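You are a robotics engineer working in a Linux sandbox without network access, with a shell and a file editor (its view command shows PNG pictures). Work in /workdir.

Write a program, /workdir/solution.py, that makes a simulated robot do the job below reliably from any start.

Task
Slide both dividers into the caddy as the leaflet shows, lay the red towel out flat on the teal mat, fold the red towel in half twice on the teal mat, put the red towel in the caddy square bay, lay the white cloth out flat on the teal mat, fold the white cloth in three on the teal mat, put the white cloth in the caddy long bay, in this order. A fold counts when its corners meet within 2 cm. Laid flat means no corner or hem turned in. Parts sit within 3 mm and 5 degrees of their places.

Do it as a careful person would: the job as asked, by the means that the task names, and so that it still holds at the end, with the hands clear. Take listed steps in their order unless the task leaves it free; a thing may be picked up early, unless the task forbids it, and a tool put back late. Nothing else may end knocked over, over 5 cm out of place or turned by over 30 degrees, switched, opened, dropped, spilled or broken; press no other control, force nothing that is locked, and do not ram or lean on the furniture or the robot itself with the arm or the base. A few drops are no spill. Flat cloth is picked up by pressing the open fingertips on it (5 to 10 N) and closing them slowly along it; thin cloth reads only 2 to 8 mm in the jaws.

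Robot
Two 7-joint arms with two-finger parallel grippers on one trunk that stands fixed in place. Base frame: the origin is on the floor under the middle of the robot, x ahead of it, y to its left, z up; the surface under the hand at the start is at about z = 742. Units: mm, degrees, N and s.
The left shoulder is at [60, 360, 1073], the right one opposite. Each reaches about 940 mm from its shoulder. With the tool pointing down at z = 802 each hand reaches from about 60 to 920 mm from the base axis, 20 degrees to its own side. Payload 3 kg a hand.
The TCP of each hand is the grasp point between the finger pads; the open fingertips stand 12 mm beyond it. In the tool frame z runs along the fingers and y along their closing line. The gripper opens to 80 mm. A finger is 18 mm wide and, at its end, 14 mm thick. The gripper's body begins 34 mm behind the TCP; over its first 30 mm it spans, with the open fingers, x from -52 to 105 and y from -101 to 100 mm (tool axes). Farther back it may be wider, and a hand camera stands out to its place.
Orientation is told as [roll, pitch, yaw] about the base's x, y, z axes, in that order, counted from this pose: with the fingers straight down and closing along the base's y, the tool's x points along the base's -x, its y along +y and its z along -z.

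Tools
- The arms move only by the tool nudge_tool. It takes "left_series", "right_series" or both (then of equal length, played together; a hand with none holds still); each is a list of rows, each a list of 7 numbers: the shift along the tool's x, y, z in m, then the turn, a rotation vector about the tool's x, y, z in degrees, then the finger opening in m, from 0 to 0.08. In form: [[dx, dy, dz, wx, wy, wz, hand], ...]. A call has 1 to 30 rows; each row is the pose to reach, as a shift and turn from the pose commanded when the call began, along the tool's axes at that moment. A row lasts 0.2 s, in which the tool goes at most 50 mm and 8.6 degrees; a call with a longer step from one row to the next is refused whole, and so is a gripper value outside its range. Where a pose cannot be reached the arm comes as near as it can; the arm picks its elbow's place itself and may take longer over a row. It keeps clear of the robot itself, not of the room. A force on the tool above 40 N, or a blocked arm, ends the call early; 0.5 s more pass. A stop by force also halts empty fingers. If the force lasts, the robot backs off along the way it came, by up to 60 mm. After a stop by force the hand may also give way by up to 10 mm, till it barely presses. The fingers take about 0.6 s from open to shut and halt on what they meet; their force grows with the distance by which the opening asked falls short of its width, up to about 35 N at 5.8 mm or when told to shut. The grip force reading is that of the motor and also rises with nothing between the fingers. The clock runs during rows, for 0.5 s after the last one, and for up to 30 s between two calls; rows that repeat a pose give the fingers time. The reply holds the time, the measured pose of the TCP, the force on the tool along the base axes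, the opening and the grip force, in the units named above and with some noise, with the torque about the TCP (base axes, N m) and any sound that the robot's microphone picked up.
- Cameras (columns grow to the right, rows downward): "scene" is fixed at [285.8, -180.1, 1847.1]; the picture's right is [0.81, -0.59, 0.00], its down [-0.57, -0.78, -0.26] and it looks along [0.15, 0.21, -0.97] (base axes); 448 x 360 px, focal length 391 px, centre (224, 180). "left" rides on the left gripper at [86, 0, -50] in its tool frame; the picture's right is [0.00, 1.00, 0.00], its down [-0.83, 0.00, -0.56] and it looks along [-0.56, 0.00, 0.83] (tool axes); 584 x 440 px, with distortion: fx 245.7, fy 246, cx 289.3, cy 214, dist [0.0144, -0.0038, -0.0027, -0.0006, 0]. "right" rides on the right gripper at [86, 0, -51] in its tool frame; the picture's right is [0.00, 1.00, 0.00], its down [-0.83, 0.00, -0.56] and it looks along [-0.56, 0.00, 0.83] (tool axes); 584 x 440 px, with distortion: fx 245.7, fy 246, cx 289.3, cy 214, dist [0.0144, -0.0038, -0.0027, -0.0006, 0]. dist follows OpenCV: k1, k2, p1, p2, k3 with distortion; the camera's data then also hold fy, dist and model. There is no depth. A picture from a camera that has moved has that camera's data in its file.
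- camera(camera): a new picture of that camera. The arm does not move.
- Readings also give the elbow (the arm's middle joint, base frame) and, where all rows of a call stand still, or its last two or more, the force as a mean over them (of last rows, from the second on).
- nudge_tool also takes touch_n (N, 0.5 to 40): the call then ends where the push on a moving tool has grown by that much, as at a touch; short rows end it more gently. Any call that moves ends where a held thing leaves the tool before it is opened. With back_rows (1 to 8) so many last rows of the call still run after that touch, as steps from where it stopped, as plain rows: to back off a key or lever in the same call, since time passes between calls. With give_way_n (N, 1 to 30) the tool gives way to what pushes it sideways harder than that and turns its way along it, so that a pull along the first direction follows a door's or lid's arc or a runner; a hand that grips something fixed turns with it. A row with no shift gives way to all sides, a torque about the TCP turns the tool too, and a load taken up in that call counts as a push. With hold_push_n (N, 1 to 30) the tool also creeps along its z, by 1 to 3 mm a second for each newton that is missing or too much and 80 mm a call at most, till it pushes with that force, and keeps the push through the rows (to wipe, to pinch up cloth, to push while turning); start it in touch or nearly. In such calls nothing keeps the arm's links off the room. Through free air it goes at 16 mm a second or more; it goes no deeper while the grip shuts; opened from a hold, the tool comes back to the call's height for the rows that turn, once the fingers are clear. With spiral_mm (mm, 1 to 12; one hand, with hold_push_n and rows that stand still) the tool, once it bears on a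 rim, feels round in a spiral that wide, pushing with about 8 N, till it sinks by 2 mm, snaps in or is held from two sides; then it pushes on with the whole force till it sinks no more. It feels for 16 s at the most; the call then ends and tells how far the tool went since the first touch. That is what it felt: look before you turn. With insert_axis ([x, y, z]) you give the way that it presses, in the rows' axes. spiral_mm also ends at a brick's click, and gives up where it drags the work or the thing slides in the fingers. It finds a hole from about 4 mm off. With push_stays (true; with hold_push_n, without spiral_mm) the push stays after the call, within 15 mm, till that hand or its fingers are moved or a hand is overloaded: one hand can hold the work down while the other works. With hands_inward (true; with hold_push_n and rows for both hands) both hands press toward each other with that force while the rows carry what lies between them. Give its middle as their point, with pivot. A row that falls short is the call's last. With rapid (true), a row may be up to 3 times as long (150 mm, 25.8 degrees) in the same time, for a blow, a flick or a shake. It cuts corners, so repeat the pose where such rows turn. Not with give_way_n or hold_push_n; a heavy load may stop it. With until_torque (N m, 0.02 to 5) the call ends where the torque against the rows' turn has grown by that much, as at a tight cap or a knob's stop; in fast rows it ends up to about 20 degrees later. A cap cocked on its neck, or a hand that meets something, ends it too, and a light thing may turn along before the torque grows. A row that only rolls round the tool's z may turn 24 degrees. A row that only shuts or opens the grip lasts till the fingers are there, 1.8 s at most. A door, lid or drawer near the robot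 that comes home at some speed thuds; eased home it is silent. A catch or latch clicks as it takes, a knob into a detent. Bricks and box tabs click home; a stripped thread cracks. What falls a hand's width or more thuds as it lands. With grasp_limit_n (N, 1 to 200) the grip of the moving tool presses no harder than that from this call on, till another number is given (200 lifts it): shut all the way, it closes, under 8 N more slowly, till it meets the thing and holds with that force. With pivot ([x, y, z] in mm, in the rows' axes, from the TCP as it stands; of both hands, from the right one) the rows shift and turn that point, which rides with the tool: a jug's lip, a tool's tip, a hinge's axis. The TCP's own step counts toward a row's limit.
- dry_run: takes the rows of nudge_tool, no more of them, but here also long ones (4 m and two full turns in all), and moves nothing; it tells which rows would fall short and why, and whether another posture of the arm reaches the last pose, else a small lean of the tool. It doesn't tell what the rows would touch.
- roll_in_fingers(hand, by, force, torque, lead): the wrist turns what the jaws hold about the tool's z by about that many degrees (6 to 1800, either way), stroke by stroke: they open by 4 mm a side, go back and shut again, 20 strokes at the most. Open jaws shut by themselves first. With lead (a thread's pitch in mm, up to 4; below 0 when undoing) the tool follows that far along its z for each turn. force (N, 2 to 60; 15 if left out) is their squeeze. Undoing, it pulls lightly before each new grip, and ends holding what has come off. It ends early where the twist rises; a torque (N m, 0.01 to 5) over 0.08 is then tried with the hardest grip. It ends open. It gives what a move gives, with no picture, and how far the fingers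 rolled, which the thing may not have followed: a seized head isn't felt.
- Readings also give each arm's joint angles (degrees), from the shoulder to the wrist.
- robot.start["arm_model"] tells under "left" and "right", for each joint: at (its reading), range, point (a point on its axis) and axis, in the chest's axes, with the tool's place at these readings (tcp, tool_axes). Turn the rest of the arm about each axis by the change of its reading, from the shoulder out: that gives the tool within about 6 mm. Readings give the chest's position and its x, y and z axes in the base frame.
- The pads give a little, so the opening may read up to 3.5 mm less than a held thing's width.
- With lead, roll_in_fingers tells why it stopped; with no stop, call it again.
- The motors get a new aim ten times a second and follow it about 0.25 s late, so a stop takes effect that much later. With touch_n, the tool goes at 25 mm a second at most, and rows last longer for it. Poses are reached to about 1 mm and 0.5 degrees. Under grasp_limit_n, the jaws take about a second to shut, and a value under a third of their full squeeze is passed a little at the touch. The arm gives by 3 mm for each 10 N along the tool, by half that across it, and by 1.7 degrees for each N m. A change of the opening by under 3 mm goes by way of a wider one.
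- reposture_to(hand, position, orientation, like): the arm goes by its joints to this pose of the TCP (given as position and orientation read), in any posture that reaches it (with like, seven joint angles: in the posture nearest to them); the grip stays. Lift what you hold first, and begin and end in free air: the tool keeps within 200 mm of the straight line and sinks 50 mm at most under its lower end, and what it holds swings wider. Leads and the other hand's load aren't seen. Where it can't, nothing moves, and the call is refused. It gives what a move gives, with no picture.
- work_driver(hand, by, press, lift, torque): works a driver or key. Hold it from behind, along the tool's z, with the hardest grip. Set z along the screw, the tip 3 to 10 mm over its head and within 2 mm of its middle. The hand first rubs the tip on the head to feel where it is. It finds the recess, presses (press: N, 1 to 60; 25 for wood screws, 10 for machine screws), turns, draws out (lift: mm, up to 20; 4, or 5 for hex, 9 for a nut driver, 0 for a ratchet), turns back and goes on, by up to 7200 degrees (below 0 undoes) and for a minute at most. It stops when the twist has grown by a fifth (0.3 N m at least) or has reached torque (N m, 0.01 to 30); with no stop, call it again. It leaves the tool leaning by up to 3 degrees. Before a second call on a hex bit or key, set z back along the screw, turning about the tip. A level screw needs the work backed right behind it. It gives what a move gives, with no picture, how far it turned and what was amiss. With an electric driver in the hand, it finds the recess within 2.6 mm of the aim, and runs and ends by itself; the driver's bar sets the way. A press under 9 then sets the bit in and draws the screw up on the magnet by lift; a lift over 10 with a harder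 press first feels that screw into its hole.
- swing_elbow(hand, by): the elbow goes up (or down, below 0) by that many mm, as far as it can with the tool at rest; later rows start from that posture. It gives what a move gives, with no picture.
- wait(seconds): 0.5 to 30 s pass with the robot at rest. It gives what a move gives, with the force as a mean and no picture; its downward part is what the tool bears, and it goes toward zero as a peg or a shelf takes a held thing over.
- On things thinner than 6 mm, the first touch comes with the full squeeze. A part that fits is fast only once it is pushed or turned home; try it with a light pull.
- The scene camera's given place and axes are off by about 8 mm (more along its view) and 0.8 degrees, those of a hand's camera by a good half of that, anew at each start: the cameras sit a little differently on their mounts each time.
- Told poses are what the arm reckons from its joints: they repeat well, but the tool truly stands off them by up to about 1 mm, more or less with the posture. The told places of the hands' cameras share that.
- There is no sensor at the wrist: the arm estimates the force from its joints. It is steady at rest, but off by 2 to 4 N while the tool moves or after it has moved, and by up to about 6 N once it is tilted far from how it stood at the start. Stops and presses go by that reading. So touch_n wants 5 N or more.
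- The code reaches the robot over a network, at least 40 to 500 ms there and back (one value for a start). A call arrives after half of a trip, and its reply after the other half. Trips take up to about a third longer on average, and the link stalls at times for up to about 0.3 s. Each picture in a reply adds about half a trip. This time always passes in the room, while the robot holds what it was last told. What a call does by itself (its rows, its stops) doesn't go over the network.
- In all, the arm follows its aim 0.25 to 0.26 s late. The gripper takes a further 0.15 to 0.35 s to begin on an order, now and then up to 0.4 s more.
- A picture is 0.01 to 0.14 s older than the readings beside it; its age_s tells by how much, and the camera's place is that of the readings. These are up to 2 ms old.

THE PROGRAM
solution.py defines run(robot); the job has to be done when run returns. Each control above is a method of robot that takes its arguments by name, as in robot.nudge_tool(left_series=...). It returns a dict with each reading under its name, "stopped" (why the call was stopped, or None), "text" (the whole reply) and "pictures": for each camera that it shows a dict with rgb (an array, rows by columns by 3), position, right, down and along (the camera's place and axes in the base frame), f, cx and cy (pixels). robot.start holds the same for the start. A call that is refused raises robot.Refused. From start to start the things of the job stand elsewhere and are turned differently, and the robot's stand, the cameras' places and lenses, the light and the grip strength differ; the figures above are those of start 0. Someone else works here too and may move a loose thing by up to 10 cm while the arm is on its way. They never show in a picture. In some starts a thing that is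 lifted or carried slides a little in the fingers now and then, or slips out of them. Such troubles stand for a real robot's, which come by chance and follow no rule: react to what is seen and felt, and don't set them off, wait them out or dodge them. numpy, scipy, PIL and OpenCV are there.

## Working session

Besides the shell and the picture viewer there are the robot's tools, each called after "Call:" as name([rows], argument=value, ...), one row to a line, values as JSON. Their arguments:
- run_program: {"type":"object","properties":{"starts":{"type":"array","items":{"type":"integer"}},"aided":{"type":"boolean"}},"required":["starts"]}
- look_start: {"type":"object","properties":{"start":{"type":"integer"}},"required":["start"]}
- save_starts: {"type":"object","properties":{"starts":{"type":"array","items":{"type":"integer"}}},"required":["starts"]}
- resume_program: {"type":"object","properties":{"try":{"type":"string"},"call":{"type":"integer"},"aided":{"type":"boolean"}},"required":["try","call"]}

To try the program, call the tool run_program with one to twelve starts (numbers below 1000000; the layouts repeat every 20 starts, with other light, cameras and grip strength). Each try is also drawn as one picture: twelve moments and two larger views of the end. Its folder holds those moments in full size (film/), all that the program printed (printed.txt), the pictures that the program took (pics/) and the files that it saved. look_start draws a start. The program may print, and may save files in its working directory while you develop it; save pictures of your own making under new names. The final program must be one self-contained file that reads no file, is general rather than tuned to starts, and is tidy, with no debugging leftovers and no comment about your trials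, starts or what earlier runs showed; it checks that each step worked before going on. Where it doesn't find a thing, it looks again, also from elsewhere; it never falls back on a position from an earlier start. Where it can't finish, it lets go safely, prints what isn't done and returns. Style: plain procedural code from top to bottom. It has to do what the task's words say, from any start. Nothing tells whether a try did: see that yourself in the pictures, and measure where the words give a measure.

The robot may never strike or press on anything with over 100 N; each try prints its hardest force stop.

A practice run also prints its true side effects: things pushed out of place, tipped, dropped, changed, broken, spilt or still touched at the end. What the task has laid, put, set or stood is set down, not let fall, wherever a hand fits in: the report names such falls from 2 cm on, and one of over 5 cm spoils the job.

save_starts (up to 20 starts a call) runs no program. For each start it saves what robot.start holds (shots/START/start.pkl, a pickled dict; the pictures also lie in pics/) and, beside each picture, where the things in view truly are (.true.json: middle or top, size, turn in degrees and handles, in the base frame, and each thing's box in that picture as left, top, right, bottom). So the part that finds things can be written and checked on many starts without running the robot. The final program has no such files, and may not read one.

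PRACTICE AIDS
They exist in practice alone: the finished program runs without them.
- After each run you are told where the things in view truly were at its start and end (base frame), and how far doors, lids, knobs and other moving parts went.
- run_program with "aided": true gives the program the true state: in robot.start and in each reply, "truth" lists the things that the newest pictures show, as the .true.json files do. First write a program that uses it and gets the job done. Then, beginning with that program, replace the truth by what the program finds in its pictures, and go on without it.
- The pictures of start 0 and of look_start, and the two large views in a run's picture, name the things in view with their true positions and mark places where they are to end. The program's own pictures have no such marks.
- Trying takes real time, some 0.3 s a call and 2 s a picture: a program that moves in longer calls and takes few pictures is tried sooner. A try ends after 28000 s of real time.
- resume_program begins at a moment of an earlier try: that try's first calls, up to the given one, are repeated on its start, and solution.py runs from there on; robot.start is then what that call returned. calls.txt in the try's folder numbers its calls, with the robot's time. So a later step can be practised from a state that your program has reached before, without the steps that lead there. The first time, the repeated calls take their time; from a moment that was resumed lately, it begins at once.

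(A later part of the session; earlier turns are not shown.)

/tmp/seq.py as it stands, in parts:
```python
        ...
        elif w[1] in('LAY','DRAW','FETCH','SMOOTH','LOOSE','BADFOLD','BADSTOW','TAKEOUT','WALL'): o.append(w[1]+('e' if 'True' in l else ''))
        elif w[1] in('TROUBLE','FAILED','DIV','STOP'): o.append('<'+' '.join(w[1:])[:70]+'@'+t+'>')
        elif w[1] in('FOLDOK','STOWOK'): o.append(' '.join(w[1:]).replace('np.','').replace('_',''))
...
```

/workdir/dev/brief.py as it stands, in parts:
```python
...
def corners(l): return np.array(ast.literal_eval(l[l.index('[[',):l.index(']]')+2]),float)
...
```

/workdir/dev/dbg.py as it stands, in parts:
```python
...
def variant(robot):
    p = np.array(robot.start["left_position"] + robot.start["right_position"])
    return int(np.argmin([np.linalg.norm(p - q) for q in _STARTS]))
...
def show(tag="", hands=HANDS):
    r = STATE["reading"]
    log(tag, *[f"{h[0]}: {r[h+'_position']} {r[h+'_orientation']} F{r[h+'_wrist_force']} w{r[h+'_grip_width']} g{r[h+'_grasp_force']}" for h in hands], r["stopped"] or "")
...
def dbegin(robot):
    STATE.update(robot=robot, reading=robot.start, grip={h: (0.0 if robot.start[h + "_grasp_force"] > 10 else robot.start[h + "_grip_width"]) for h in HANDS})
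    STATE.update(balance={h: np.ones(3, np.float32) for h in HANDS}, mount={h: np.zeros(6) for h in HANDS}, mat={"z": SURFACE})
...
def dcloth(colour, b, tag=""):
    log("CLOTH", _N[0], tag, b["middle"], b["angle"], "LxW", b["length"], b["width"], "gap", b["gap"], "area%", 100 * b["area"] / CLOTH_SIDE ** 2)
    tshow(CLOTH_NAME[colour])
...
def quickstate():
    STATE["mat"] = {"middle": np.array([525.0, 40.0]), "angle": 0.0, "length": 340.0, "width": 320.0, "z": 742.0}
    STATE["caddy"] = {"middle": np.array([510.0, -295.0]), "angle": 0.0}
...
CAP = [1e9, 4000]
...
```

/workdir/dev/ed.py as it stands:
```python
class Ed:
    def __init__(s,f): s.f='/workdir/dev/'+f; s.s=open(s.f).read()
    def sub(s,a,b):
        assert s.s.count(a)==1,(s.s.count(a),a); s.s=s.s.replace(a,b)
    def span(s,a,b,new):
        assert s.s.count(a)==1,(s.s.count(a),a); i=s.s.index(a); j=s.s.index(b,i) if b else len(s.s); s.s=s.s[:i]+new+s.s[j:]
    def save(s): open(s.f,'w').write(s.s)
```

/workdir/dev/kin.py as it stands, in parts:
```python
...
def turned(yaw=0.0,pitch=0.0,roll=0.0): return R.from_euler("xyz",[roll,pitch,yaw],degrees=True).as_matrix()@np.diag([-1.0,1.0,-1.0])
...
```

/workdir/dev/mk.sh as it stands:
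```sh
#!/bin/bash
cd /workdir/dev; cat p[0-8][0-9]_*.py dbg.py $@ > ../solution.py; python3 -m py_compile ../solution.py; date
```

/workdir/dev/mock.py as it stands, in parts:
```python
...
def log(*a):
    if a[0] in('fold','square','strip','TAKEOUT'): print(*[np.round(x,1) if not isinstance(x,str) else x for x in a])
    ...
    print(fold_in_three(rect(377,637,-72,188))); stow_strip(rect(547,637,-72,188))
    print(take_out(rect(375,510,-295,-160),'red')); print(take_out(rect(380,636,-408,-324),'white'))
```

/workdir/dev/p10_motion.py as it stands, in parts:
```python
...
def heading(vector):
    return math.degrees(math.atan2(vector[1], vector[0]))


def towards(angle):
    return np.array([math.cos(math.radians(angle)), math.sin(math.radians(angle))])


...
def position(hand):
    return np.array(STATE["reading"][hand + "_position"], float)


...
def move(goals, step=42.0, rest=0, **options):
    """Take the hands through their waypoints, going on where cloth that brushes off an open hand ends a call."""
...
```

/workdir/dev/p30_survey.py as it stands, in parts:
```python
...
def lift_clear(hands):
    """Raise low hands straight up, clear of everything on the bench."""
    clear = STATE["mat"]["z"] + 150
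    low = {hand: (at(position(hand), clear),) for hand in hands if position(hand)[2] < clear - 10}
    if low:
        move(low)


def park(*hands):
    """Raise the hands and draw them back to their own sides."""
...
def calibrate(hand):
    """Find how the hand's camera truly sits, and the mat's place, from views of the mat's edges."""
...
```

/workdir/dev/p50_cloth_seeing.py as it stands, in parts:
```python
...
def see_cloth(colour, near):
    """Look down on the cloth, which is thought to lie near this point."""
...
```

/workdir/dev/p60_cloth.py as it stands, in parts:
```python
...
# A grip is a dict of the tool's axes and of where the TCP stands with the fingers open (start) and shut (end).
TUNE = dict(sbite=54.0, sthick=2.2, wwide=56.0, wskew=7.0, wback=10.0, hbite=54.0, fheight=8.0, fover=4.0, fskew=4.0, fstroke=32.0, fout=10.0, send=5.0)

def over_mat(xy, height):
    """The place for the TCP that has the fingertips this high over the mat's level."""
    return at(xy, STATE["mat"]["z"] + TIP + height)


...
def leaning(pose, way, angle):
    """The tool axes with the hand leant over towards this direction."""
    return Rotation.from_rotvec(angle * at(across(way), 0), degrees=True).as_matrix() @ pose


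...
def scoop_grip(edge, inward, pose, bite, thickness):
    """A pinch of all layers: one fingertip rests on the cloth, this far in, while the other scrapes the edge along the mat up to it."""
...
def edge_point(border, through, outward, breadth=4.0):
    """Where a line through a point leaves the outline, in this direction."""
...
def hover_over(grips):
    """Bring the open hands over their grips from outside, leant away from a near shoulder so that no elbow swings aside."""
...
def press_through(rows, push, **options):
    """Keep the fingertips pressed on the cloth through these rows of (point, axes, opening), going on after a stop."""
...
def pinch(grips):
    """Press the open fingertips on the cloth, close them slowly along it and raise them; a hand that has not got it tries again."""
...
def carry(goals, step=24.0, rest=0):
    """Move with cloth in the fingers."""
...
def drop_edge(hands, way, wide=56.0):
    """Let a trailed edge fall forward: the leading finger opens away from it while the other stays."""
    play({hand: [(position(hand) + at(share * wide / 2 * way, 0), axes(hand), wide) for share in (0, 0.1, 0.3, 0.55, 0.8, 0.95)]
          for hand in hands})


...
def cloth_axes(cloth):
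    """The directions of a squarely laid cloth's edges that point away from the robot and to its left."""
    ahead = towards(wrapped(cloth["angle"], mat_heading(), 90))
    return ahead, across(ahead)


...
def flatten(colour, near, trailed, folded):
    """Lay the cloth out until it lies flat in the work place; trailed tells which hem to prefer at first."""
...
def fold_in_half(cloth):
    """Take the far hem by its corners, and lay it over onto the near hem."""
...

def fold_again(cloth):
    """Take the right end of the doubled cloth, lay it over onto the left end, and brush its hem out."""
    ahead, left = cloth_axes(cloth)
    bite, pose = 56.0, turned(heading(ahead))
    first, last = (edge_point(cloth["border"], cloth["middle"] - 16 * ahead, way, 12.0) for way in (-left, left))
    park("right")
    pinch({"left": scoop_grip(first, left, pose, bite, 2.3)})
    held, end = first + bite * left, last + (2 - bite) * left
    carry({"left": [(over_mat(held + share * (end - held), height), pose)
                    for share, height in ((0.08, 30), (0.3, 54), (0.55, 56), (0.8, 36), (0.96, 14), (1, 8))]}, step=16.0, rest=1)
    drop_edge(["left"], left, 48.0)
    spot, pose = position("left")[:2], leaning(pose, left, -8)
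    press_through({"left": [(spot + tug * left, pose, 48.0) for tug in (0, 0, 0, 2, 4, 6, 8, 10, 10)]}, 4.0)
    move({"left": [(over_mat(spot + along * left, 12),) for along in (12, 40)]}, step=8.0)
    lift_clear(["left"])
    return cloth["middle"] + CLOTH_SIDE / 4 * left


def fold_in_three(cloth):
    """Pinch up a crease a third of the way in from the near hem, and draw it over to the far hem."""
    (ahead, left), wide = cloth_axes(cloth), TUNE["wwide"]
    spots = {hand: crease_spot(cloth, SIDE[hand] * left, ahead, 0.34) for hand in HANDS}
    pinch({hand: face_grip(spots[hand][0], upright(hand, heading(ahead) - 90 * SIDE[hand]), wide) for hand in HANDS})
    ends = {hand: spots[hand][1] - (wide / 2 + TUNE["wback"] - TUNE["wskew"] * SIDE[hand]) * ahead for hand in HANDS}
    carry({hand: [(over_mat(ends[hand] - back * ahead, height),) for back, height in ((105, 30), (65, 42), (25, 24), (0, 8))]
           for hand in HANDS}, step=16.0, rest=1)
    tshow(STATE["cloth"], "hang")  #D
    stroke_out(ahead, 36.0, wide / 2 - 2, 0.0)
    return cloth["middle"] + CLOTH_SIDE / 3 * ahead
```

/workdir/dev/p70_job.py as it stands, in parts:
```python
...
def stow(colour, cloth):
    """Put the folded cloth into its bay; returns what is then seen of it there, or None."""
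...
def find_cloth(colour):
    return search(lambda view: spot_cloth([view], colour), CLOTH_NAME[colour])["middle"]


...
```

```bash
cd /workdir; grep -h -A12 "VAR white" runs/04[467]_start*/log.txt | grep -E "FETCH|LAY" | cut -d' ' -f2- | sed 's/, /,/g' | tr '\n' ';' | cut -c1-1500; grep -h "LAY.*True" runs/04[67]_start{6,8,9,10,13,16}/log.txt | cut -d' ' -f2- | sed 's/, /,/g' | tr '\n' ';'
cd dev; python3 - <<'E'
from ed import Ed
e=Ed('p60_cloth.py')
e.sub('fheight=8.0, fover=4.0, fskew=4.0, fstroke=32.0, fout=10.0','fheight=6.0, fover=4.0, fskew=1.5, fstroke=26.0, fout=5.0, goff=-16.0, short=2.0, tug=10.0, ch=12.0, ih=8.0, ifrom=80.0')
e.span('def fold_again(','def fold_in_three','''def fold_again(cloth):
    """Take the right end of the doubled cloth, lay it over onto the left end, and brush its hem out."""
    ahead, left = cloth_axes(cloth)
    bite, pose = 56.0, turned(heading(ahead))
    first, last = (edge_point(cloth["border"], cloth["middle"] + TUNE["goff"] * ahead, way, 12.0) for way in (-left, left))
    park("right")
    pinch({"left": scoop_grip(first, left, pose, bite, 2.3)})
    held, end = first + bite * left, last + (4 - TUNE["short"] - bite) * left
    carry({"left": [(over_mat(held + share * (end - held), height), pose)
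                    for share, height in ((0.08, 30), (0.3, 54), (0.55, 56), (0.8, 36), (0.96, 14), (1, 8))]}, step=16.0, rest=1)
    drop_edge(["left"], left, 48.0)
    spot, pose = position("left")[:2], leaning(pose, left, -8)
    if TUNE["tug"]:
        press_through({"left": [(spot + tug * TUNE["tug"] / 10 * left, pose, 48.0) for tug in (0, 0, 0, 2, 4, 6, 8, 10, 10)]}, 4.0)
    move({"left": [(over_mat(spot + along * left, TUNE["ch"]),) for along in (TUNE["tug"] + 2, 40)]}, step=8.0)
    lift_clear(["left"])
    return cloth["middle"] + CLOTH_SIDE / 4 * left


def brush_corners(cloth, height, press):
    """Draw both open fingertips over the top layer to its two loose corners."""
    ahead, left = cloth_axes(cloth)
    edge = edge_point(cloth["border"], cloth["middle"], left, 30.0)
    pose, start = turned(heading(ahead) - 90), edge - (36 if press else TUNE["ifrom"]) * left
    hover_over({"left": {"start": start, "pose": pose, "wide": 80.0}})
    move({"left": (over_mat(start, height), pose)}, step=8.0)
    if press:
        press_through({"left": [(start + along * left, pose, 80.0) for along in (0, 0, 0, 2, 4, 6, 8, 10, 10)]}, press)
        move({"left": (over_mat(start + 12 * left, height),)}, step=8.0)
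    move({"left": (over_mat(edge + 8 * left, height),)}, step=8.0)
    show("brushed", ["left"])  #D
    lift_clear(["left"])


''')
e.save()
E
cat > e39.py <<'E'
def run(robot):
    import traceback
    dbegin(robot); v=variant(robot)
    k=[0,1,2,3,4,5,6,8,9,10,13,16].index(v)
    quickstate(); CAP[0]=640; CAP[1]=1170; col='red'
    var=dict(goff=(-16.,-4.)[k%2], **[dict(tug=10.,ch=8.),dict(tug=0.,ch=7.),dict(tug=0.,ch=10.,short=6.)][k//2%3], ih=(7.,10.)[k//6], fout=(0.,8.)[(k//2+k)%2])
    try:
        park('right'); calibrate('left')
        TUNE.update(var); log('VAR',col,var); STATE['cloth']=CLOTH_NAME[col]
        ahead=towards(0)
        cloth=flatten(col,find_cloth(col),ahead,False)
        f1=see_cloth(col,fold_in_half(cloth)); dcloth(col,f1,'F1')
        cloth=see_cloth(col,fold_again(f1)); dcloth(col,cloth,'F2')
        for h,p in ((TUNE['ih'],0),(7.,5.)):
            brush_corners(f1,h,p); cloth=see_cloth(col,cloth['middle']); dcloth(col,cloth,'F2')
        st=stow(col,cloth)
    except Exception as t:
        print('FAILED',t); log('FAILED',traceback.format_exc()[-500:] if not isinstance(t,(Trouble,TimeoutError)) else t); show()
E
sed -i 's/^    print(take_out(rect(375/    brush_corners(rect(377,510,-72,188),7,0); brush_corners(rect(377,510,-72,188),7,5)\n&/' mock.py
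./mk.sh e39.py; python3 undefined.py; python3 mock.py | tail -3
```

```text
FETCH [633.8,282.7] [-159.6,-11.7] left;FETCH [633.9,284.3] [-145.3,-37.1] left;FETCH [635.4,282.8] [-145.3,-37.4] left;FETCH [634.1,282.4] [-145.5,-36.3] left;FETCH [615.3,287.0] [-119.4,-12.0] left;FETCH [634.7,282.7] [-145.6,-36.2] left;FETCH [635.3,283.4] [-145.8,-35.3] left;FETCH [635.4,282.5] [-159.5,-12.1] left;FETCH [633.3,282.9] [-159.6,-11.6] left;FETCH [634.5,284.2] [-145.8,-35.4] left;FETCH [633.7,283.3] [-145.4,-36.7] left;FETCH [634.6,282.7] [-145.4,-36.8] left;FETCH [635.2,282.9] [-145.4,-36.7] left;FETCH [633.8,282.8] [-145.6,-36.2] left;FETCH [633.8,282.7] [-159.4,-14.1] left;FETCH [634.8,284.2] [-145.8,-35.2] left;FETCH [633.6,283.5] [-145.2,-37.6] left;FETCH [634.8,283.5] [-145.6,-36.2] left;FETCH [635.2,282.9] [-145.2,-37.5] left;FETCH [634.1,283.3] [-145.7,-35.8] left;FETCH [634.0,282.4] [-159.3,-14.5] left;FETCH [634.0,284.0] [-146.0,-34.5] left;FETCH [633.7,283.3] [-145.3,-37.1] left;FETCH [634.8,283.2] [-145.6,-36.2] left;
LAY [523.7,332.4] [540.2,196.7] 6.9 2.2 True;LAY [508.3,328.8] [558.3,213.0] 23.3 3.5 True;LAY [492.1,332.3] [557.1,199.0] 27.3 3.7 True;LAY [502.9,334.4] [551.0,191.9] 18.8 1.4 True;LAY [537.8,325.9] [556.6,205.3] 9.5 2.5 True;LAY [543.4,329.9] [549.9,196.9] 2.8 1.6 True;LAY [529.9,327.0] [552.3,198.0] 10.6 2.1 True;LAY [539.5,336.9] [558.3,196.9] 8.0 1.5 True;LAY [531.1,336.9] [550.9,211.4] 7.6 2.6 True;LAY [498.9,330.5] [553.5,189.3] 23.5 3.7 True;LAY [524.4,356.6] [528.0,216.3] 2.7 1.5 True;LAY [530.0,356.5] [534.0,215.8] 2.1 1.0 True;LAY [579.1,201.1] [573.3,-21.6] -1.6 1.8 True;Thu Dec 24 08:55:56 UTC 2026
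TUNE missing set() unused {'ih'}
[515.  85.]
TAKEOUT [ 597. -396.]
[515.  85.]
```

Call:
run_program(starts=[0,1,2,3,4,5,6,8,9,10,13,16], aided=true)

```text
start 0: the program ran to its end; ended at 332 s after 137 calls; force stops 0; side effects: wipe towel is still touched; picture: runs/048_start0/film.png
truly, at the start (base frame, mm): long divider middle [510.0, 476.0, 769.0], turned -90.0 degrees; short divider middle [510.0, 417.0, 769.0], turned -90.0 degrees; red towel middle [449.0, 309.0, 756.0], its own corners [[382.0, 377.0, 753.0], [386.0, 242.0, 742.0], [508.0, 230.0, 749.0], [533.0, 359.0, 741.0]], 31% lying open; teal mat top [525.0, 40.0, 742.0], turned -90.0 degrees; caddy square bay top [457.0, -232.0, 744.0], turned -90.0 degrees; white cloth middle [624.0, 300.0, 755.0], its own corners [[575.0, 381.0, 741.0], [577.0, 242.0, 741.0], [705.0, 211.0, 741.0], [681.0, 391.0, 741.0]], 36% lying open; caddy long bay top [510.0, -382.0, 744.0], turned -90.0 degrees; caddy middle [510.0, -295.0, 760.0], turned -90.0 degrees; leaflet middle [883.0, -29.0, 873.0], turned -98.0 degrees
truly, at the end (base frame, mm): long divider middle [510.0, 476.0, 769.0], turned -90.0 degrees; short divider middle [510.0, 417.0, 769.0], turned -90.0 degrees; red towel middle [436.0, 178.0, 748.0], its own corners [[375.0, 187.0, 746.0], [378.0, 273.0, 748.0], [366.0, 243.0, 741.0], [373.0, 183.0, 747.0]], 33% lying open; teal mat top [525.0, 40.0, 742.0], turned -90.0 degrees; caddy square bay top [457.0, -232.0, 744.0], turned -90.0 degrees; white cloth middle [624.0, 300.0, 755.0], its own corners [[575.0, 381.0, 741.0], [577.0, 242.0, 741.0], [705.0, 211.0, 741.0], [681.0, 391.0, 741.0]], 36% lying open; caddy long bay top [510.0, -382.0, 744.0], turned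 -90.0 degrees; leaflet middle [883.0, -29.0, 873.0], turned -98.0 degrees; caddy middle [510.0, -295.0, 760.0], turned -90.0 degrees
FAILED cap

start 1: the program ran to its end; ended at 330 s after 137 calls; force stops 0; side effects: wipe towel is still touched; picture: runs/048_start1/film.png
truly, at the start (base frame, mm): long divider middle [510.0, 476.0, 769.0], turned -90.0 degrees; short divider middle [510.0, 417.0, 769.0], turned -90.0 degrees; red towel middle [449.0, 310.0, 756.0], its own corners [[382.0, 377.0, 753.0], [386.0, 243.0, 742.0], [508.0, 230.0, 749.0], [533.0, 359.0, 741.0]], 31% lying open; teal mat top [525.0, 40.0, 742.0], turned -90.0 degrees; caddy square bay top [458.0, -232.0, 744.0], turned -90.0 degrees; white cloth middle [624.0, 300.0, 755.0], its own corners [[575.0, 381.0, 741.0], [577.0, 242.0, 741.0], [705.0, 212.0, 741.0], [681.0, 391.0, 741.0]], 36% lying open; caddy long bay top [510.0, -382.0, 744.0], turned -90.0 degrees; caddy middle [510.0, -295.0, 760.0], turned -90.0 degrees; leaflet middle [869.0, -161.0, 873.0], turned -82.0 degrees; stock carton middle [915.0, 500.0, 795.0], turned -94.0 degrees
truly, at the end (base frame, mm): long divider middle [510.0, 476.0, 769.0], turned -90.0 degrees; short divider middle [510.0, 417.0, 769.0], turned -90.0 degrees; red towel middle [418.0, 205.0, 752.0], its own corners [[370.0, 188.0, 743.0], [417.0, 262.0, 783.0], [378.0, 301.0, 741.0], [370.0, 207.0, 741.0]], 25% lying open; teal mat top [525.0, 40.0, 742.0], turned -90.0 degrees; caddy square bay top [458.0, -232.0, 744.0], turned -90.0 degrees; white cloth middle [624.0, 300.0, 755.0], its own corners [[575.0, 381.0, 741.0], [577.0, 242.0, 741.0], [705.0, 212.0, 741.0], [681.0, 391.0, 741.0]], 36% lying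 open; caddy long bay top [510.0, -382.0, 744.0], turned -90.0 degrees
FAILED cap

start 2: the program ran to its end; ended at 307 s after 140 calls; force stops 0; side effects: wipe towel is still touched; picture: runs/048_start2/film.png
truly, at the start (base frame, mm): long divider middle [510.0, 476.0, 769.0], turned -90.0 degrees; short divider middle [510.0, 417.0, 769.0], turned -90.0 degrees; red towel middle [449.0, 310.0, 756.0], its own corners [[382.0, 377.0, 753.0], [386.0, 243.0, 742.0], [508.0, 230.0, 749.0], [533.0, 359.0, 741.0]], 31% lying open; teal mat top [525.0, 40.0, 742.0], turned -90.0 degrees; caddy square bay top [458.0, -232.0, 744.0], turned -90.0 degrees; white cloth middle [624.0, 300.0, 755.0], its own corners [[575.0, 381.0, 741.0], [577.0, 242.0, 741.0], [705.0, 212.0, 741.0], [681.0, 391.0, 741.0]], 36% lying open; caddy long bay top [510.0, -382.0, 744.0], turned -90.0 degrees; caddy middle [510.0, -295.0, 760.0], turned -90.0 degrees
truly, at the end (base frame, mm): long divider middle [510.0, 476.0, 769.0], turned -90.0 degrees; short divider middle [510.0, 417.0, 769.0], turned -90.0 degrees; red towel middle [438.0, 194.0, 857.0], its own corners [[455.0, 167.0, 786.0], [404.0, 267.0, 816.0], [409.0, 280.0, 819.0], [453.0, 193.0, 792.0]], 13% lying open; teal mat top [525.0, 40.0, 742.0], turned -90.0 degrees; caddy square bay top [458.0, -232.0, 744.0], turned -90.0 degrees; white cloth middle [624.0, 300.0, 755.0], its own corners [[575.0, 381.0, 741.0], [577.0, 242.0, 741.0], [705.0, 212.0, 741.0], [681.0, 391.0, 741.0]], 36% lying open; caddy long bay top [510.0, -382.0, 744.0], turned -90.0 degrees; leaflet middle [861.0, 28.0, 873.0], turned -104.0 degrees
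FAILED cap

start 3: the program ran to its end; ended at 297 s after 140 calls; force stops 0; side effects: wipe towel is still touched; picture: runs/048_start3/film.png
truly, at the start (base frame, mm): long divider middle [510.0, 476.0, 769.0], turned -90.0 degrees; short divider middle [510.0, 417.0, 769.0], turned -90.0 degrees; red towel middle [449.0, 309.0, 756.0], its own corners [[382.0, 377.0, 753.0], [386.0, 242.0, 742.0], [508.0, 230.0, 749.0], [533.0, 359.0, 741.0]], 31% lying open; teal mat top [525.0, 40.0, 742.0], turned -90.0 degrees; caddy square bay top [457.0, -232.0, 744.0], turned -90.0 degrees; white cloth middle [624.0, 300.0, 755.0], its own corners [[575.0, 381.0, 741.0], [577.0, 242.0, 741.0], [705.0, 211.0, 741.0], [681.0, 391.0, 741.0]], 36% lying open; caddy long bay top [510.0, -382.0, 744.0], turned -90.0 degrees; caddy middle [510.0, -295.0, 760.0], turned -90.0 degrees; leaflet middle [865.0, 2.0, 873.0], turned -102.0 degrees; stock carton middle [915.0, 500.0, 795.0], turned -94.0 degrees
truly, at the end (base frame, mm): long divider middle [510.0, 476.0, 769.0], turned -90.0 degrees; short divider middle [510.0, 417.0, 769.0], turned -90.0 degrees; red towel middle [344.0, -250.0, 862.0], its own corners [[334.0, -280.0, 783.0], [324.0, -140.0, 841.0], [346.0, -177.0, 797.0], [343.0, -260.0, 787.0]], 15% lying open; teal mat top [525.0, 40.0, 742.0], turned -90.0 degrees; caddy square bay top [457.0, -232.0, 744.0], turned -90.0 degrees; white cloth middle [624.0, 300.0, 755.0], its own corners [[575.0, 381.0, 741.0], [577.0, 242.0, 741.0], [705.0, 211.0, 741.0], [681.0, 391.0, 741.0]], 36% lying open; caddy middle [510.0, -295.0, 760.0], turned -90.0 degrees
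FAILED cap

start 4: the program ran to its end; ended at 312 s after 130 calls; force stops 0; side effects: wipe towel is still touched; picture: runs/048_start4/film.png
truly, at the start (base frame, mm): long divider middle [510.0, 476.0, 769.0], turned -90.0 degrees; short divider middle [510.0, 417.0, 769.0], turned -90.0 degrees; red towel middle [449.0, 310.0, 756.0], its own corners [[382.0, 377.0, 753.0], [386.0, 243.0, 742.0], [508.0, 230.0, 749.0], [533.0, 359.0, 741.0]], 31% lying open; teal mat top [525.0, 40.0, 742.0], turned -90.0 degrees; caddy square bay top [458.0, -232.0, 744.0], turned -90.0 degrees; white cloth middle [624.0, 300.0, 755.0], its own corners [[575.0, 381.0, 741.0], [577.0, 242.0, 741.0], [705.0, 212.0, 741.0], [681.0, 391.0, 741.0]], 36% lying open; caddy long bay top [510.0, -382.0, 744.0], turned -90.0 degrees; caddy middle [510.0, -295.0, 760.0], turned -90.0 degrees
truly, at the end (base frame, mm): long divider middle [510.0, 476.0, 769.0], turned -90.0 degrees; short divider middle [510.0, 417.0, 769.0], turned -90.0 degrees; red towel middle [450.0, -256.0, 756.0], its own corners [[389.0, -255.0, 746.0], [420.0, -160.0, 751.0], [372.0, -206.0, 749.0], [374.0, -262.0, 757.0]], 27% lying open; teal mat top [525.0, 40.0, 742.0], turned -90.0 degrees; caddy square bay top [458.0, -232.0, 744.0], turned -90.0 degrees; white cloth middle [624.0, 300.0, 755.0], its own corners [[575.0, 381.0, 741.0], [577.0, 242.0, 741.0], [705.0, 212.0, 741.0], [681.0, 391.0, 741.0]], 36% lying open; caddy middle [510.0, -295.0, 760.0], turned -90.0 degrees; leaflet middle [881.0, -134.0, 873.0], turned -95.0 degrees
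FAILED cap

start 5: the program ran to its end; ended at 300 s after 128 calls; force stops 0; side effects: wipe towel is still touched; picture: runs/048_start5/film.png
truly, at the start (base frame, mm): long divider middle [510.0, 476.0, 769.0], turned -90.0 degrees; short divider middle [510.0, 417.0, 769.0], turned -90.0 degrees; red towel middle [449.0, 310.0, 756.0], its own corners [[382.0, 377.0, 753.0], [386.0, 243.0, 742.0], [508.0, 230.0, 749.0], [533.0, 359.0, 741.0]], 31% lying open; teal mat top [525.0, 40.0, 742.0], turned -90.0 degrees; caddy square bay top [458.0, -232.0, 744.0], turned -90.0 degrees; white cloth middle [624.0, 300.0, 755.0], its own corners [[575.0, 381.0, 741.0], [577.0, 242.0, 741.0], [705.0, 212.0, 741.0], [681.0, 391.0, 741.0]], 36% lying open; caddy long bay top [510.0, -382.0, 744.0], turned -90.0 degrees; caddy middle [510.0, -295.0, 760.0], turned -90.0 degrees; leaflet middle [880.0, 42.0, 873.0], turned -87.0 degrees
truly, at the end (base frame, mm): long divider middle [510.0, 476.0, 769.0], turned -90.0 degrees; short divider middle [510.0, 417.0, 769.0], turned -90.0 degrees; red towel middle [344.0, -249.0, 877.0], its own corners [[343.0, -261.0, 800.0], [332.0, -168.0, 833.0], [352.0, -169.0, 816.0], [334.0, -269.0, 789.0]], 14% lying open; teal mat top [525.0, 40.0, 742.0], turned -90.0 degrees; caddy square bay top [458.0, -232.0, 744.0], turned -90.0 degrees; white cloth middle [624.0, 300.0, 755.0], its own corners [[575.0, 381.0, 741.0], [577.0, 242.0, 741.0], [705.0, 212.0, 741.0], [681.0, 391.0, 741.0]], 36% lying open; caddy middle [510.0, -295.0, 760.0], turned -90.0 degrees
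FAILED cap

start 6: the program ran to its end; ended at 308 s after 141 calls; force stops 0; side effects: wipe towel is still touched; picture: runs/048_start6/film.png
truly, at the start (base frame, mm): long divider middle [510.0, 476.0, 769.0], turned -90.0 degrees; short divider middle [510.0, 417.0, 769.0], turned -90.0 degrees; red towel middle [449.0, 309.0, 756.0], its own corners [[382.0, 377.0, 753.0], [386.0, 242.0, 742.0], [508.0, 230.0, 749.0], [533.0, 359.0, 741.0]], 31% lying open; teal mat top [525.0, 40.0, 742.0], turned -90.0 degrees; caddy square bay top [457.0, -232.0, 744.0], turned -90.0 degrees; white cloth middle [624.0, 300.0, 755.0], its own corners [[575.0, 381.0, 741.0], [577.0, 242.0, 741.0], [705.0, 211.0, 741.0], [681.0, 391.0, 741.0]], 36% lying open; caddy long bay top [510.0, -382.0, 744.0], turned -90.0 degrees; leaflet middle [825.0, 55.0, 873.0], turned -90.0 degrees; caddy middle [510.0, -295.0, 760.0], turned -90.0 degrees
truly, at the end (base frame, mm): long divider middle [510.0, 476.0, 769.0], turned -90.0 degrees; short divider middle [510.0, 417.0, 769.0], turned -90.0 degrees; red towel middle [334.0, -243.0, 871.0], its own corners [[297.0, -269.0, 804.0], [283.0, -172.0, 875.0], [326.0, -136.0, 831.0], [306.0, -243.0, 812.0]], 20% lying open; teal mat top [525.0, 40.0, 742.0], turned -90.0 degrees; caddy square bay top [457.0, -232.0, 744.0], turned -90.0 degrees; white cloth middle [624.0, 300.0, 755.0], its own corners [[575.0, 381.0, 741.0], [577.0, 242.0, 741.0], [705.0, 211.0, 741.0], [681.0, 391.0, 741.0]], 36% lying open; caddy middle [510.0, -295.0, 760.0], turned -90.0 degrees
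FAILED cap

start 8: the program ran to its end; ended at 328 s after 137 calls; force stops 0; side effects: wipe towel is still touched; picture: runs/048_start8/film.png
truly, at the start (base frame, mm): long divider middle [510.0, 476.0, 769.0], turned -90.0 degrees; short divider middle [510.0, 417.0, 769.0], turned -90.0 degrees; red towel middle [449.0, 310.0, 756.0], its own corners [[382.0, 377.0, 753.0], [386.0, 243.0, 742.0], [508.0, 230.0, 749.0], [533.0, 359.0, 741.0]], 31% lying open; teal mat top [525.0, 40.0, 742.0], turned -90.0 degrees; caddy square bay top [458.0, -232.0, 744.0], turned -90.0 degrees; white cloth middle [624.0, 300.0, 755.0], its own corners [[575.0, 381.0, 741.0], [577.0, 242.0, 741.0], [705.0, 212.0, 741.0], [681.0, 391.0, 741.0]], 36% lying open; caddy long bay top [510.0, -382.0, 744.0], turned -90.0 degrees; caddy middle [510.0, -295.0, 760.0], turned -90.0 degrees
truly, at the end (base frame, mm): long divider middle [510.0, 476.0, 769.0], turned -90.0 degrees; short divider middle [510.0, 417.0, 769.0], turned -90.0 degrees; red towel middle [426.0, 139.0, 750.0], its own corners [[377.0, 175.0, 743.0], [390.0, 227.0, 750.0], [357.0, 194.0, 750.0], [382.0, 187.0, 743.0]], 23% lying open; teal mat top [525.0, 40.0, 742.0], turned -90.0 degrees; caddy square bay top [458.0, -232.0, 744.0], turned -90.0 degrees; white cloth middle [624.0, 300.0, 755.0], its own corners [[575.0, 381.0, 741.0], [577.0, 242.0, 741.0], [705.0, 212.0, 741.0], [681.0, 391.0, 741.0]], 36% lying open; caddy long bay top [510.0, -382.0, 744.0], turned -90.0 degrees; leaflet middle [836.0, -9.0, 873.0], turned -96.0 degrees; caddy middle [510.0, -295.0, 760.0], turned -90.0 degrees
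FAILED cap

start 9: the program ran to its end; ended at 294 s after 136 calls; force stops 0; side effects: wipe towel is still touched; picture: runs/048_start9/film.png
truly, at the start (base frame, mm): long divider middle [510.0, 476.0, 769.0], turned -90.0 degrees; short divider middle [510.0, 417.0, 769.0], turned -90.0 degrees; red towel middle [449.0, 309.0, 756.0], its own corners [[382.0, 377.0, 753.0], [386.0, 242.0, 742.0], [508.0, 230.0, 749.0], [533.0, 359.0, 741.0]], 31% lying open; teal mat top [525.0, 40.0, 742.0], turned -90.0 degrees; caddy square bay top [457.0, -232.0, 744.0], turned -90.0 degrees; white cloth middle [624.0, 300.0, 755.0], its own corners [[575.0, 381.0, 741.0], [577.0, 242.0, 741.0], [705.0, 211.0, 741.0], [681.0, 391.0, 741.0]], 36% lying open; caddy long bay top [510.0, -382.0, 744.0], turned -90.0 degrees; leaflet middle [867.0, -61.0, 873.0], turned -94.0 degrees; caddy middle [510.0, -295.0, 760.0], turned -90.0 degrees
truly, at the end (base frame, mm): long divider middle [510.0, 476.0, 769.0], turned -90.0 degrees; short divider middle [510.0, 417.0, 769.0], turned -90.0 degrees; red towel middle [418.0, 193.0, 750.0], its own corners [[366.0, 178.0, 743.0], [359.0, 279.0, 759.0], [381.0, 280.0, 741.0], [367.0, 184.0, 744.0]], 25% lying open; teal mat top [525.0, 40.0, 742.0], turned -90.0 degrees; caddy square bay top [457.0, -232.0, 744.0], turned -90.0 degrees; white cloth middle [624.0, 300.0, 755.0], its own corners [[575.0, 381.0, 741.0], [577.0, 242.0, 741.0], [705.0, 211.0, 741.0], [681.0, 391.0, 741.0]], 36% lying open; caddy long bay top [510.0, -382.0, 744.0], turned -90.0 degrees
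FAILED cap

start 10: the program ran to its end; ended at 314 s after 139 calls; force stops 0; side effects: wipe towel is still touched; picture: runs/048_start10/film.png
truly, at the start (base frame, mm): long divider middle [510.0, 476.0, 769.0], turned -90.0 degrees; short divider middle [510.0, 417.0, 769.0], turned -90.0 degrees; red towel middle [449.0, 309.0, 756.0], its own corners [[382.0, 377.0, 753.0], [386.0, 242.0, 742.0], [508.0, 230.0, 749.0], [533.0, 359.0, 741.0]], 31% lying open; teal mat top [525.0, 40.0, 742.0], turned -90.0 degrees; caddy square bay top [457.0, -232.0, 744.0], turned -90.0 degrees; white cloth middle [624.0, 300.0, 755.0], its own corners [[575.0, 381.0, 741.0], [577.0, 242.0, 741.0], [705.0, 211.0, 741.0], [681.0, 391.0, 741.0]], 36% lying open; caddy long bay top [510.0, -382.0, 744.0], turned -90.0 degrees; caddy middle [510.0, -295.0, 760.0], turned -90.0 degrees; stock carton middle [915.0, 500.0, 795.0], turned -94.0 degrees
truly, at the end (base frame, mm): long divider middle [510.0, 476.0, 769.0], turned -90.0 degrees; short divider middle [510.0, 417.0, 769.0], turned -90.0 degrees; red towel middle [442.0, 140.0, 862.0], its own corners [[455.0, 168.0, 791.0], [412.0, 220.0, 820.0], [452.0, 203.0, 804.0], [447.0, 174.0, 799.0]], 13% lying open; teal mat top [525.0, 40.0, 742.0], turned -90.0 degrees; caddy square bay top [457.0, -232.0, 744.0], turned -90.0 degrees; white cloth middle [624.0, 300.0, 755.0], its own corners [[575.0, 381.0, 741.0], [577.0, 242.0, 741.0], [705.0, 211.0, 741.0], [681.0, 391.0, 741.0]], 36% lying open; caddy long bay top [510.0, -382.0, 744.0], turned -90.0 degrees; leaflet middle [810.0, -96.0, 873.0], turned -100.0 degrees; caddy middle [510.0, -295.0, 760.0], turned -90.0 degrees
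FAILED cap

start 13: the program ran to its end; ended at 290 s after 140 calls; force stops 0; side effects: wipe towel is still touched; picture: runs/048_start13/film.png
truly, at the start (base frame, mm): long divider middle [510.0, 476.0, 769.0], turned -90.0 degrees; short divider middle [510.0, 417.0, 769.0], turned -90.0 degrees; red towel middle [449.0, 310.0, 756.0], its own corners [[382.0, 377.0, 753.0], [386.0, 243.0, 742.0], [508.0, 230.0, 749.0], [533.0, 359.0, 741.0]], 31% lying open; teal mat top [525.0, 40.0, 742.0], turned -90.0 degrees; caddy square bay top [458.0, -232.0, 744.0], turned -90.0 degrees; white cloth middle [624.0, 300.0, 755.0], its own corners [[575.0, 381.0, 741.0], [577.0, 242.0, 741.0], [705.0, 212.0, 741.0], [681.0, 391.0, 741.0]], 36% lying open; caddy long bay top [510.0, -382.0, 744.0], turned -90.0 degrees; leaflet middle [813.0, -125.0, 873.0], turned -96.0 degrees; caddy middle [510.0, -295.0, 760.0], turned -90.0 degrees
truly, at the end (base frame, mm): long divider middle [510.0, 476.0, 769.0], turned -90.0 degrees; short divider middle [510.0, 417.0, 769.0], turned -90.0 degrees; red towel middle [346.0, -243.0, 869.0], its own corners [[337.0, -232.0, 790.0], [334.0, -155.0, 827.0], [358.0, -158.0, 824.0], [348.0, -221.0, 803.0]], 13% lying open; teal mat top [525.0, 40.0, 742.0], turned -90.0 degrees; caddy square bay top [458.0, -232.0, 744.0], turned -90.0 degrees; white cloth middle [624.0, 300.0, 755.0], its own corners [[575.0, 381.0, 741.0], [577.0, 242.0, 741.0], [705.0, 212.0, 741.0], [681.0, 391.0, 741.0]], 36% lying open; caddy middle [510.0, -295.0, 760.0], turned -90.0 degrees
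FAILED cap

start 16: the program ran to its end; ended at 316 s after 142 calls; force stops 0; side effects: wipe towel is still touched; picture: runs/048_start16/film.png
truly, at the start (base frame, mm): long divider middle [510.0, 476.0, 769.0], turned -90.0 degrees; short divider middle [510.0, 417.0, 769.0], turned -90.0 degrees; red towel middle [449.0, 310.0, 756.0], its own corners [[382.0, 377.0, 753.0], [386.0, 243.0, 742.0], [508.0, 230.0, 749.0], [533.0, 359.0, 741.0]], 31% lying open; teal mat top [525.0, 40.0, 742.0], turned -90.0 degrees; caddy square bay top [458.0, -232.0, 744.0], turned -90.0 degrees; white cloth middle [624.0, 300.0, 755.0], its own corners [[575.0, 381.0, 741.0], [577.0, 242.0, 741.0], [705.0, 212.0, 741.0], [681.0, 391.0, 741.0]], 36% lying open; caddy long bay top [510.0, -382.0, 744.0], turned -90.0 degrees; caddy middle [510.0, -295.0, 760.0], turned -90.0 degrees
truly, at the end (base frame, mm): long divider middle [510.0, 476.0, 769.0], turned -90.0 degrees; short divider middle [510.0, 417.0, 769.0], turned -90.0 degrees; red towel middle [438.0, -258.0, 757.0], its own corners [[363.0, -288.0, 771.0], [404.0, -181.0, 750.0], [390.0, -174.0, 751.0], [365.0, -263.0, 779.0]], 26% lying open; teal mat top [525.0, 40.0, 742.0], turned -90.0 degrees; caddy square bay top [458.0, -232.0, 744.0], turned -90.0 degrees; white cloth middle [624.0, 300.0, 755.0], its own corners [[575.0, 381.0, 741.0], [577.0, 242.0, 741.0], [705.0, 212.0, 741.0], [681.0, 391.0, 741.0]], 36% lying open; caddy middle [510.0, -295.0, 760.0], turned -90.0 degrees; leaflet middle [886.0, -8.0, 873.0], turned -93.0 degrees
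FAILED cap
```

```bash
cd /workdir; sed -i "s/elif w\[1\] in('TROUBLE','FAILED','DIV','STOP')/elif w[1] in('TROUBLE','FAILED','DIV','STOP') and 'changed by' not in l/" /tmp/seq.py; python3 /tmp/seq.py 48
```

```text
== 0 
 VAR  red {goff: -16.0,tug: 10.0,ch: 8.0,ih: 7.0,fout: 0.0}@20|36 (27.8/31) LAY J p2.6,4.0 WALL (53.8/59) LAYe p2.4,2.8 (90.0/96) SMOOTH (95.2/100) p2.4,2.6 
   F1@240|847 265x136 g15 a48.5 [[376,187,752],[377,-68,743],[373,-65,755],[378,185,758]] pairs 7 13 p3.6 
   F2@274|993 137x136 g23 a24.1 [[375,187,745],[385,185,773],[386,207,743],[370,177,749]] spread 37 
   F2@293|1059 160x138 g17 a28.1 [[375,187,746],[372,247,747],[368,229,741],[373,182,747]] spread 65 
   F2@315|1141 172x132 g17 a30.1 [[375,187,746],[377,278,747],[366,244,741],[373,183,747]] spread 95 <FAILED cap@332|1176>
== 1 
 VAR  red {goff: -4.0,tug: 10.0,ch: 8.0,ih: 7.0,fout: 8.0}@20|34 (28.1/31) LAY p3.1,3.5 WALL (59.7/64) LAYe p2.7,2.3 (89.4/96) SMOOTH (94.8/100) p3.1,2.3 
   F1@235|828 265x135 g14 a49.0 [[371,189,747],[376,-69,743],[365,-64,749],[369,182,753]] pairs 9 13 p4.3 
   F2@270|973 138x132 g21 a23.2 [[371,189,746],[389,197,773],[384,197,743],[368,184,750]] spread 34 
   F2@288|1040 166x132 g32 a27.3 [[371,189,743],[371,266,761],[385,274,741],[367,197,744]] spread 86 
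   F2@310|1117 182x134 g19 a31.7 [[371,189,743],[376,300,761],[392,305,741],[371,209,741]] spread 118 <FAILED cap@330|1206>
== 2 
 VAR  red {goff: -16.0,tug: 0.0,ch: 7.0,ih: 7.0,fout: 8.0}@18|39 (28.2/31) LAY p2.9,4.3 WALL (56.8/61) LAYe p2.9,3.2 (90.6/98) SMOOTH (95.7/100) p2.9,2.5 
   F1@215|788 267x132 g14 a47.2 [[376,188,751],[377,-66,751],[372,-66,753],[377,178,761]] pairs 5 14 p6.5 
   F2@244|933 141x133 g23 a23.2 [[376,188,749],[398,191,764],[390,212,753],[373,184,753]] spread 33 
   F2@260|991 150x134 g35 a24.4 [[375,189,745],[384,246,760],[371,255,747],[378,202,742]] spread 66 
   F2@280|1046 153x134 g32 a24.8 [[375,189,745],[377,262,760],[364,270,747],[380,205,743]] spread 82 p4.0,7.9 WALL <FAILED cap@307|1193>
== 3 
 VAR  red {goff: -4.0,tug: 0.0,ch: 7.0,ih: 7.0,fout: 0.0}@17|31 (28.4/31) LAY p3.1,7.7 WALL (60.7/65) LAYe p2.5,2.7 (91.4/98) SMOOTH (96.1/100) p2.5,2.5 
   F1@203|728 263x135 g16 a48.7 [[375,190,743],[376,-68,743],[357,-55,743],[379,187,757]] pairs 15 23 p5.0 
   F2@231|871 136x134 g16 a24.2 [[375,190,743],[388,187,753],[377,186,757],[376,193,749]] spread 17 
   F2@246|923 150x137 g15 a27.0 [[375,190,743],[387,250,741],[372,211,747],[378,198,743]] spread 61 
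   F2@265|978 170x141 g26 a29.4 [[375,190,743],[391,283,741],[362,221,747],[379,200,743]] spread 94 p3.4,8.6 WALL <FAILED cap@297|1171>
== 4 
 VAR  red {goff: -16.0,tug: 0.0,ch: 10.0,short: 6.0,ih: 7.0,fout: 0.0}@19|30 (27.9/31) LAY p3.2,3.2 WALL (59.7/64) LAYe p2.8,3.0 (92.6/98) p2.5,3.0 
   F1@202|722 265x145 g15 a51.9 [[399,189,746],[403,-65,743],[387,-67,754],[386,181,760]] pairs 20 21 p4.5 
   F2@232|868 143x134 g12 a26.6 [[400,189,748],[402,161,758],[386,177,758],[376,177,750]] spread 32 
   F2@249|920 154x140 g36 a27.5 [[399,189,745],[403,225,748],[379,186,754],[375,178,747]] spread 55 
   F2@270|972 156x155 g36 a30.6 [[399,189,745],[403,253,751],[373,212,747],[374,178,744]] spread 81 p3.8,8.5 WALL <FAILED cap@312|1225>
== 5 
 VAR  red {goff: -4.0,tug: 0.0,ch: 10.0,short: 6.0,ih: 7.0,fout: 8.0}@18|35 (28.2/31) LAY p4.8,7.2 WALL (61.6/65) LAYe p3.0,2.8 (94.6/100) p2.5,2.8 
   F1@195|706 269x137 g16 a49.5 [[398,175,750],[404,-80,743],[403,-82,756],[382,166,743]] pairs 13 20 p3.8 
   F2@230|866 140x132 g15 a24.8 [[397,175,749],[399,152,776],[419,170,751],[379,161,743]] spread 42 
   F2@247|923 142x142 g22 a26.7 [[397,175,743],[396,206,766],[393,207,743],[377,165,743]] spread 51 
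   F2@267|979 159x142 g21 a30.0 [[397,175,744],[397,239,759],[389,232,741],[378,172,743]] spread 71 p6.5,6.5 <STOP stopped in row 2 (left hand): the arm was blocked (arm near the o@290|1080> <FAILED cap@300|1171>
== 6 
 VAR  red {goff: -16.0,tug: 10.0,ch: 8.0,ih: 10.0,fout: 8.0}@18|37 (28.6/31) LAY p2.7,3.3 WALL (64.1/67) LAYe p2.4,2.7 (91.5/97) SMOOTH (96.4/100) p2.4,2.4 
   F1@208|744 268x136 g14 a49.0 [[373,187,746],[378,-71,749],[373,-67,752],[376,180,759]] pairs 7 15 p3.6 
   F2@239|911 144x135 g27 a22.4 [[373,187,745],[385,192,769],[396,214,758],[374,187,756]] spread 38 
   F2@255|967 161x136 g18 a28.5 [[373,187,743],[377,251,758],[393,258,742],[373,190,746]] spread 74 
   F2@275|1027 173x134 g19 a30.5 [[373,187,743],[378,281,754],[393,282,741],[374,199,744]] spread 97 p3.6,4.5 WALL <FAILED cap@308|1232>
== 8 
 VAR  red {goff: -4.0,tug: 10.0,ch: 8.0,ih: 10.0,fout: 0.0}@19|42 (28.4/31) LAY p2.9,10.6 WALL (65.2/70) LAYe p2.1,2.7 (92.4/100) SMOOTH (96.7/100) p8.3,2.4 
   F1@234|849 264x134 g12 a48.5 [[377,175,743],[379,-84,743],[357,-70,744],[383,165,753]] pairs 15 26 p4.5 
   F2@267|1009 137x134 g22 a23.5 [[377,175,743],[410,190,761],[379,181,753],[383,180,750]] spread 40 
   F2@285|1053 147x144 g26 a26.8 [[377,175,743],[388,205,749],[362,181,751],[382,181,744]] spread 35 
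   F2@306|1131 149x147 g34 a27.3 [[377,175,743],[399,231,741],[360,187,750],[383,184,743]] spread 60 <FAILED cap@328|1220>
== 9 
 VAR  red {goff: -16.0,tug: 0.0,ch: 7.0,ih: 10.0,fout: 0.0}@18|39 (28.3/31) LAY p2.8,8.7 WALL (61.4/66) LAYe p2.9,2.8 (91.3/96) SMOOTH (96.1/100) p2.5,2.6 
   F1@209|813 266x138 g14 a49.1 [[372,181,750],[380,-77,743],[379,-74,756],[375,177,758]] pairs 9 13 p6.7 
   F2@238|964 134x131 g16 a21.9 [[372,181,750],[383,181,776],[395,195,743],[370,173,756]] spread 38 
   F2@254|1013 163x135 g14 a29.0 [[372,181,747],[370,247,754],[400,245,741],[374,182,748]] spread 70 
   F2@274|1080 184x134 g14 a32.2 [[371,181,744],[360,281,757],[388,282,741],[373,190,744]] spread 102 <FAILED cap@294|1174>
== 10 
 VAR  red {goff: -4.0,tug: 0.0,ch: 7.0,ih: 10.0,fout: 8.0}@19|42 (28.2/31) LAY p3.6,4.0 WALL (57.8/62) LAYe p2.7,10.3 (90.2/94) SMOOTH (96.1/100) p2.7,2.7 
   F1@219|791 267x136 g15 a49.0 [[374,174,743],[395,-82,743],[393,-79,755],[377,172,755]] pairs 13 13 p3.8 
   F2@249|943 138x136 g20 a24.1 [[374,174,743],[375,155,775],[394,168,745],[372,161,747]] spread 38 
   F2@266|995 139x138 g17 a24.4 [[374,174,743],[366,168,763],[393,166,746],[372,161,745]] spread 32 
   F2@287|1054 154x138 g12 a27.6 [[374,174,743],[363,213,755],[390,202,743],[373,172,745]] spread 43 p6.1,4.0 <FAILED cap@314|1200>
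== 13 
 VAR  red {goff: -16.0,tug: 0.0,ch: 10.0,short: 6.0,ih: 10.0,fout: 8.0}@16|35 (28.0/31) LAY J p2.8,3.0 WALL (58.8/62) LAYe p2.8,2.8 (90.2/97) SMOOTH (95.6/100) p2.8,2.5 
   F1@198|759 265x133 g15 a48.2 [[373,186,749],[375,-71,743],[364,-63,747],[379,183,759]] pairs 12 14 p4.6 
   F2@226|910 152x131 g27 a24.1 [[372,186,747],[409,183,775],[404,211,754],[375,181,756]] spread 46 
   F2@241|968 150x136 g22 a26.5 [[372,186,747],[383,210,760],[388,223,747],[375,181,750]] spread 44 
   F2@260|1025 159x137 g14 a28.7 [[372,186,747],[390,243,760],[392,243,744],[376,185,750]] spread 61 p3.7,8.1 <FAILED cap@290|1206>
== 16 
 VAR  red {goff: -4.0,tug: 0.0,ch: 10.0,short: 6.0,ih: 10.0,fout: 0.0}@18|32 (27.8/31) LAY J p2.6,4.1 WALL (51.3/55) LAYe p2.6,5.5 (92.4/100) SMOOTH (93.8/100) p2.6,2.6 
   F1@212|742 266x139 g23 a48.9 [[378,211,749],[362,-45,746],[359,-44,747],[356,199,757]] pairs 3 26 p7.0 
   F2@241|879 148x128 g15 a25.5 [[378,211,749],[373,193,764],[368,202,762],[355,197,754]] spread 27 
   F2@258|926 149x127 g15 a25.4 [[378,211,749],[371,197,756],[367,206,754],[355,197,753]] spread 27 
   F2@277|977 151x138 g24 a26.8 [[377,212,744],[373,231,746],[366,228,746],[353,199,751]] spread 38 p8.1,4.4 WALL <FAILED cap@316|1227>
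```

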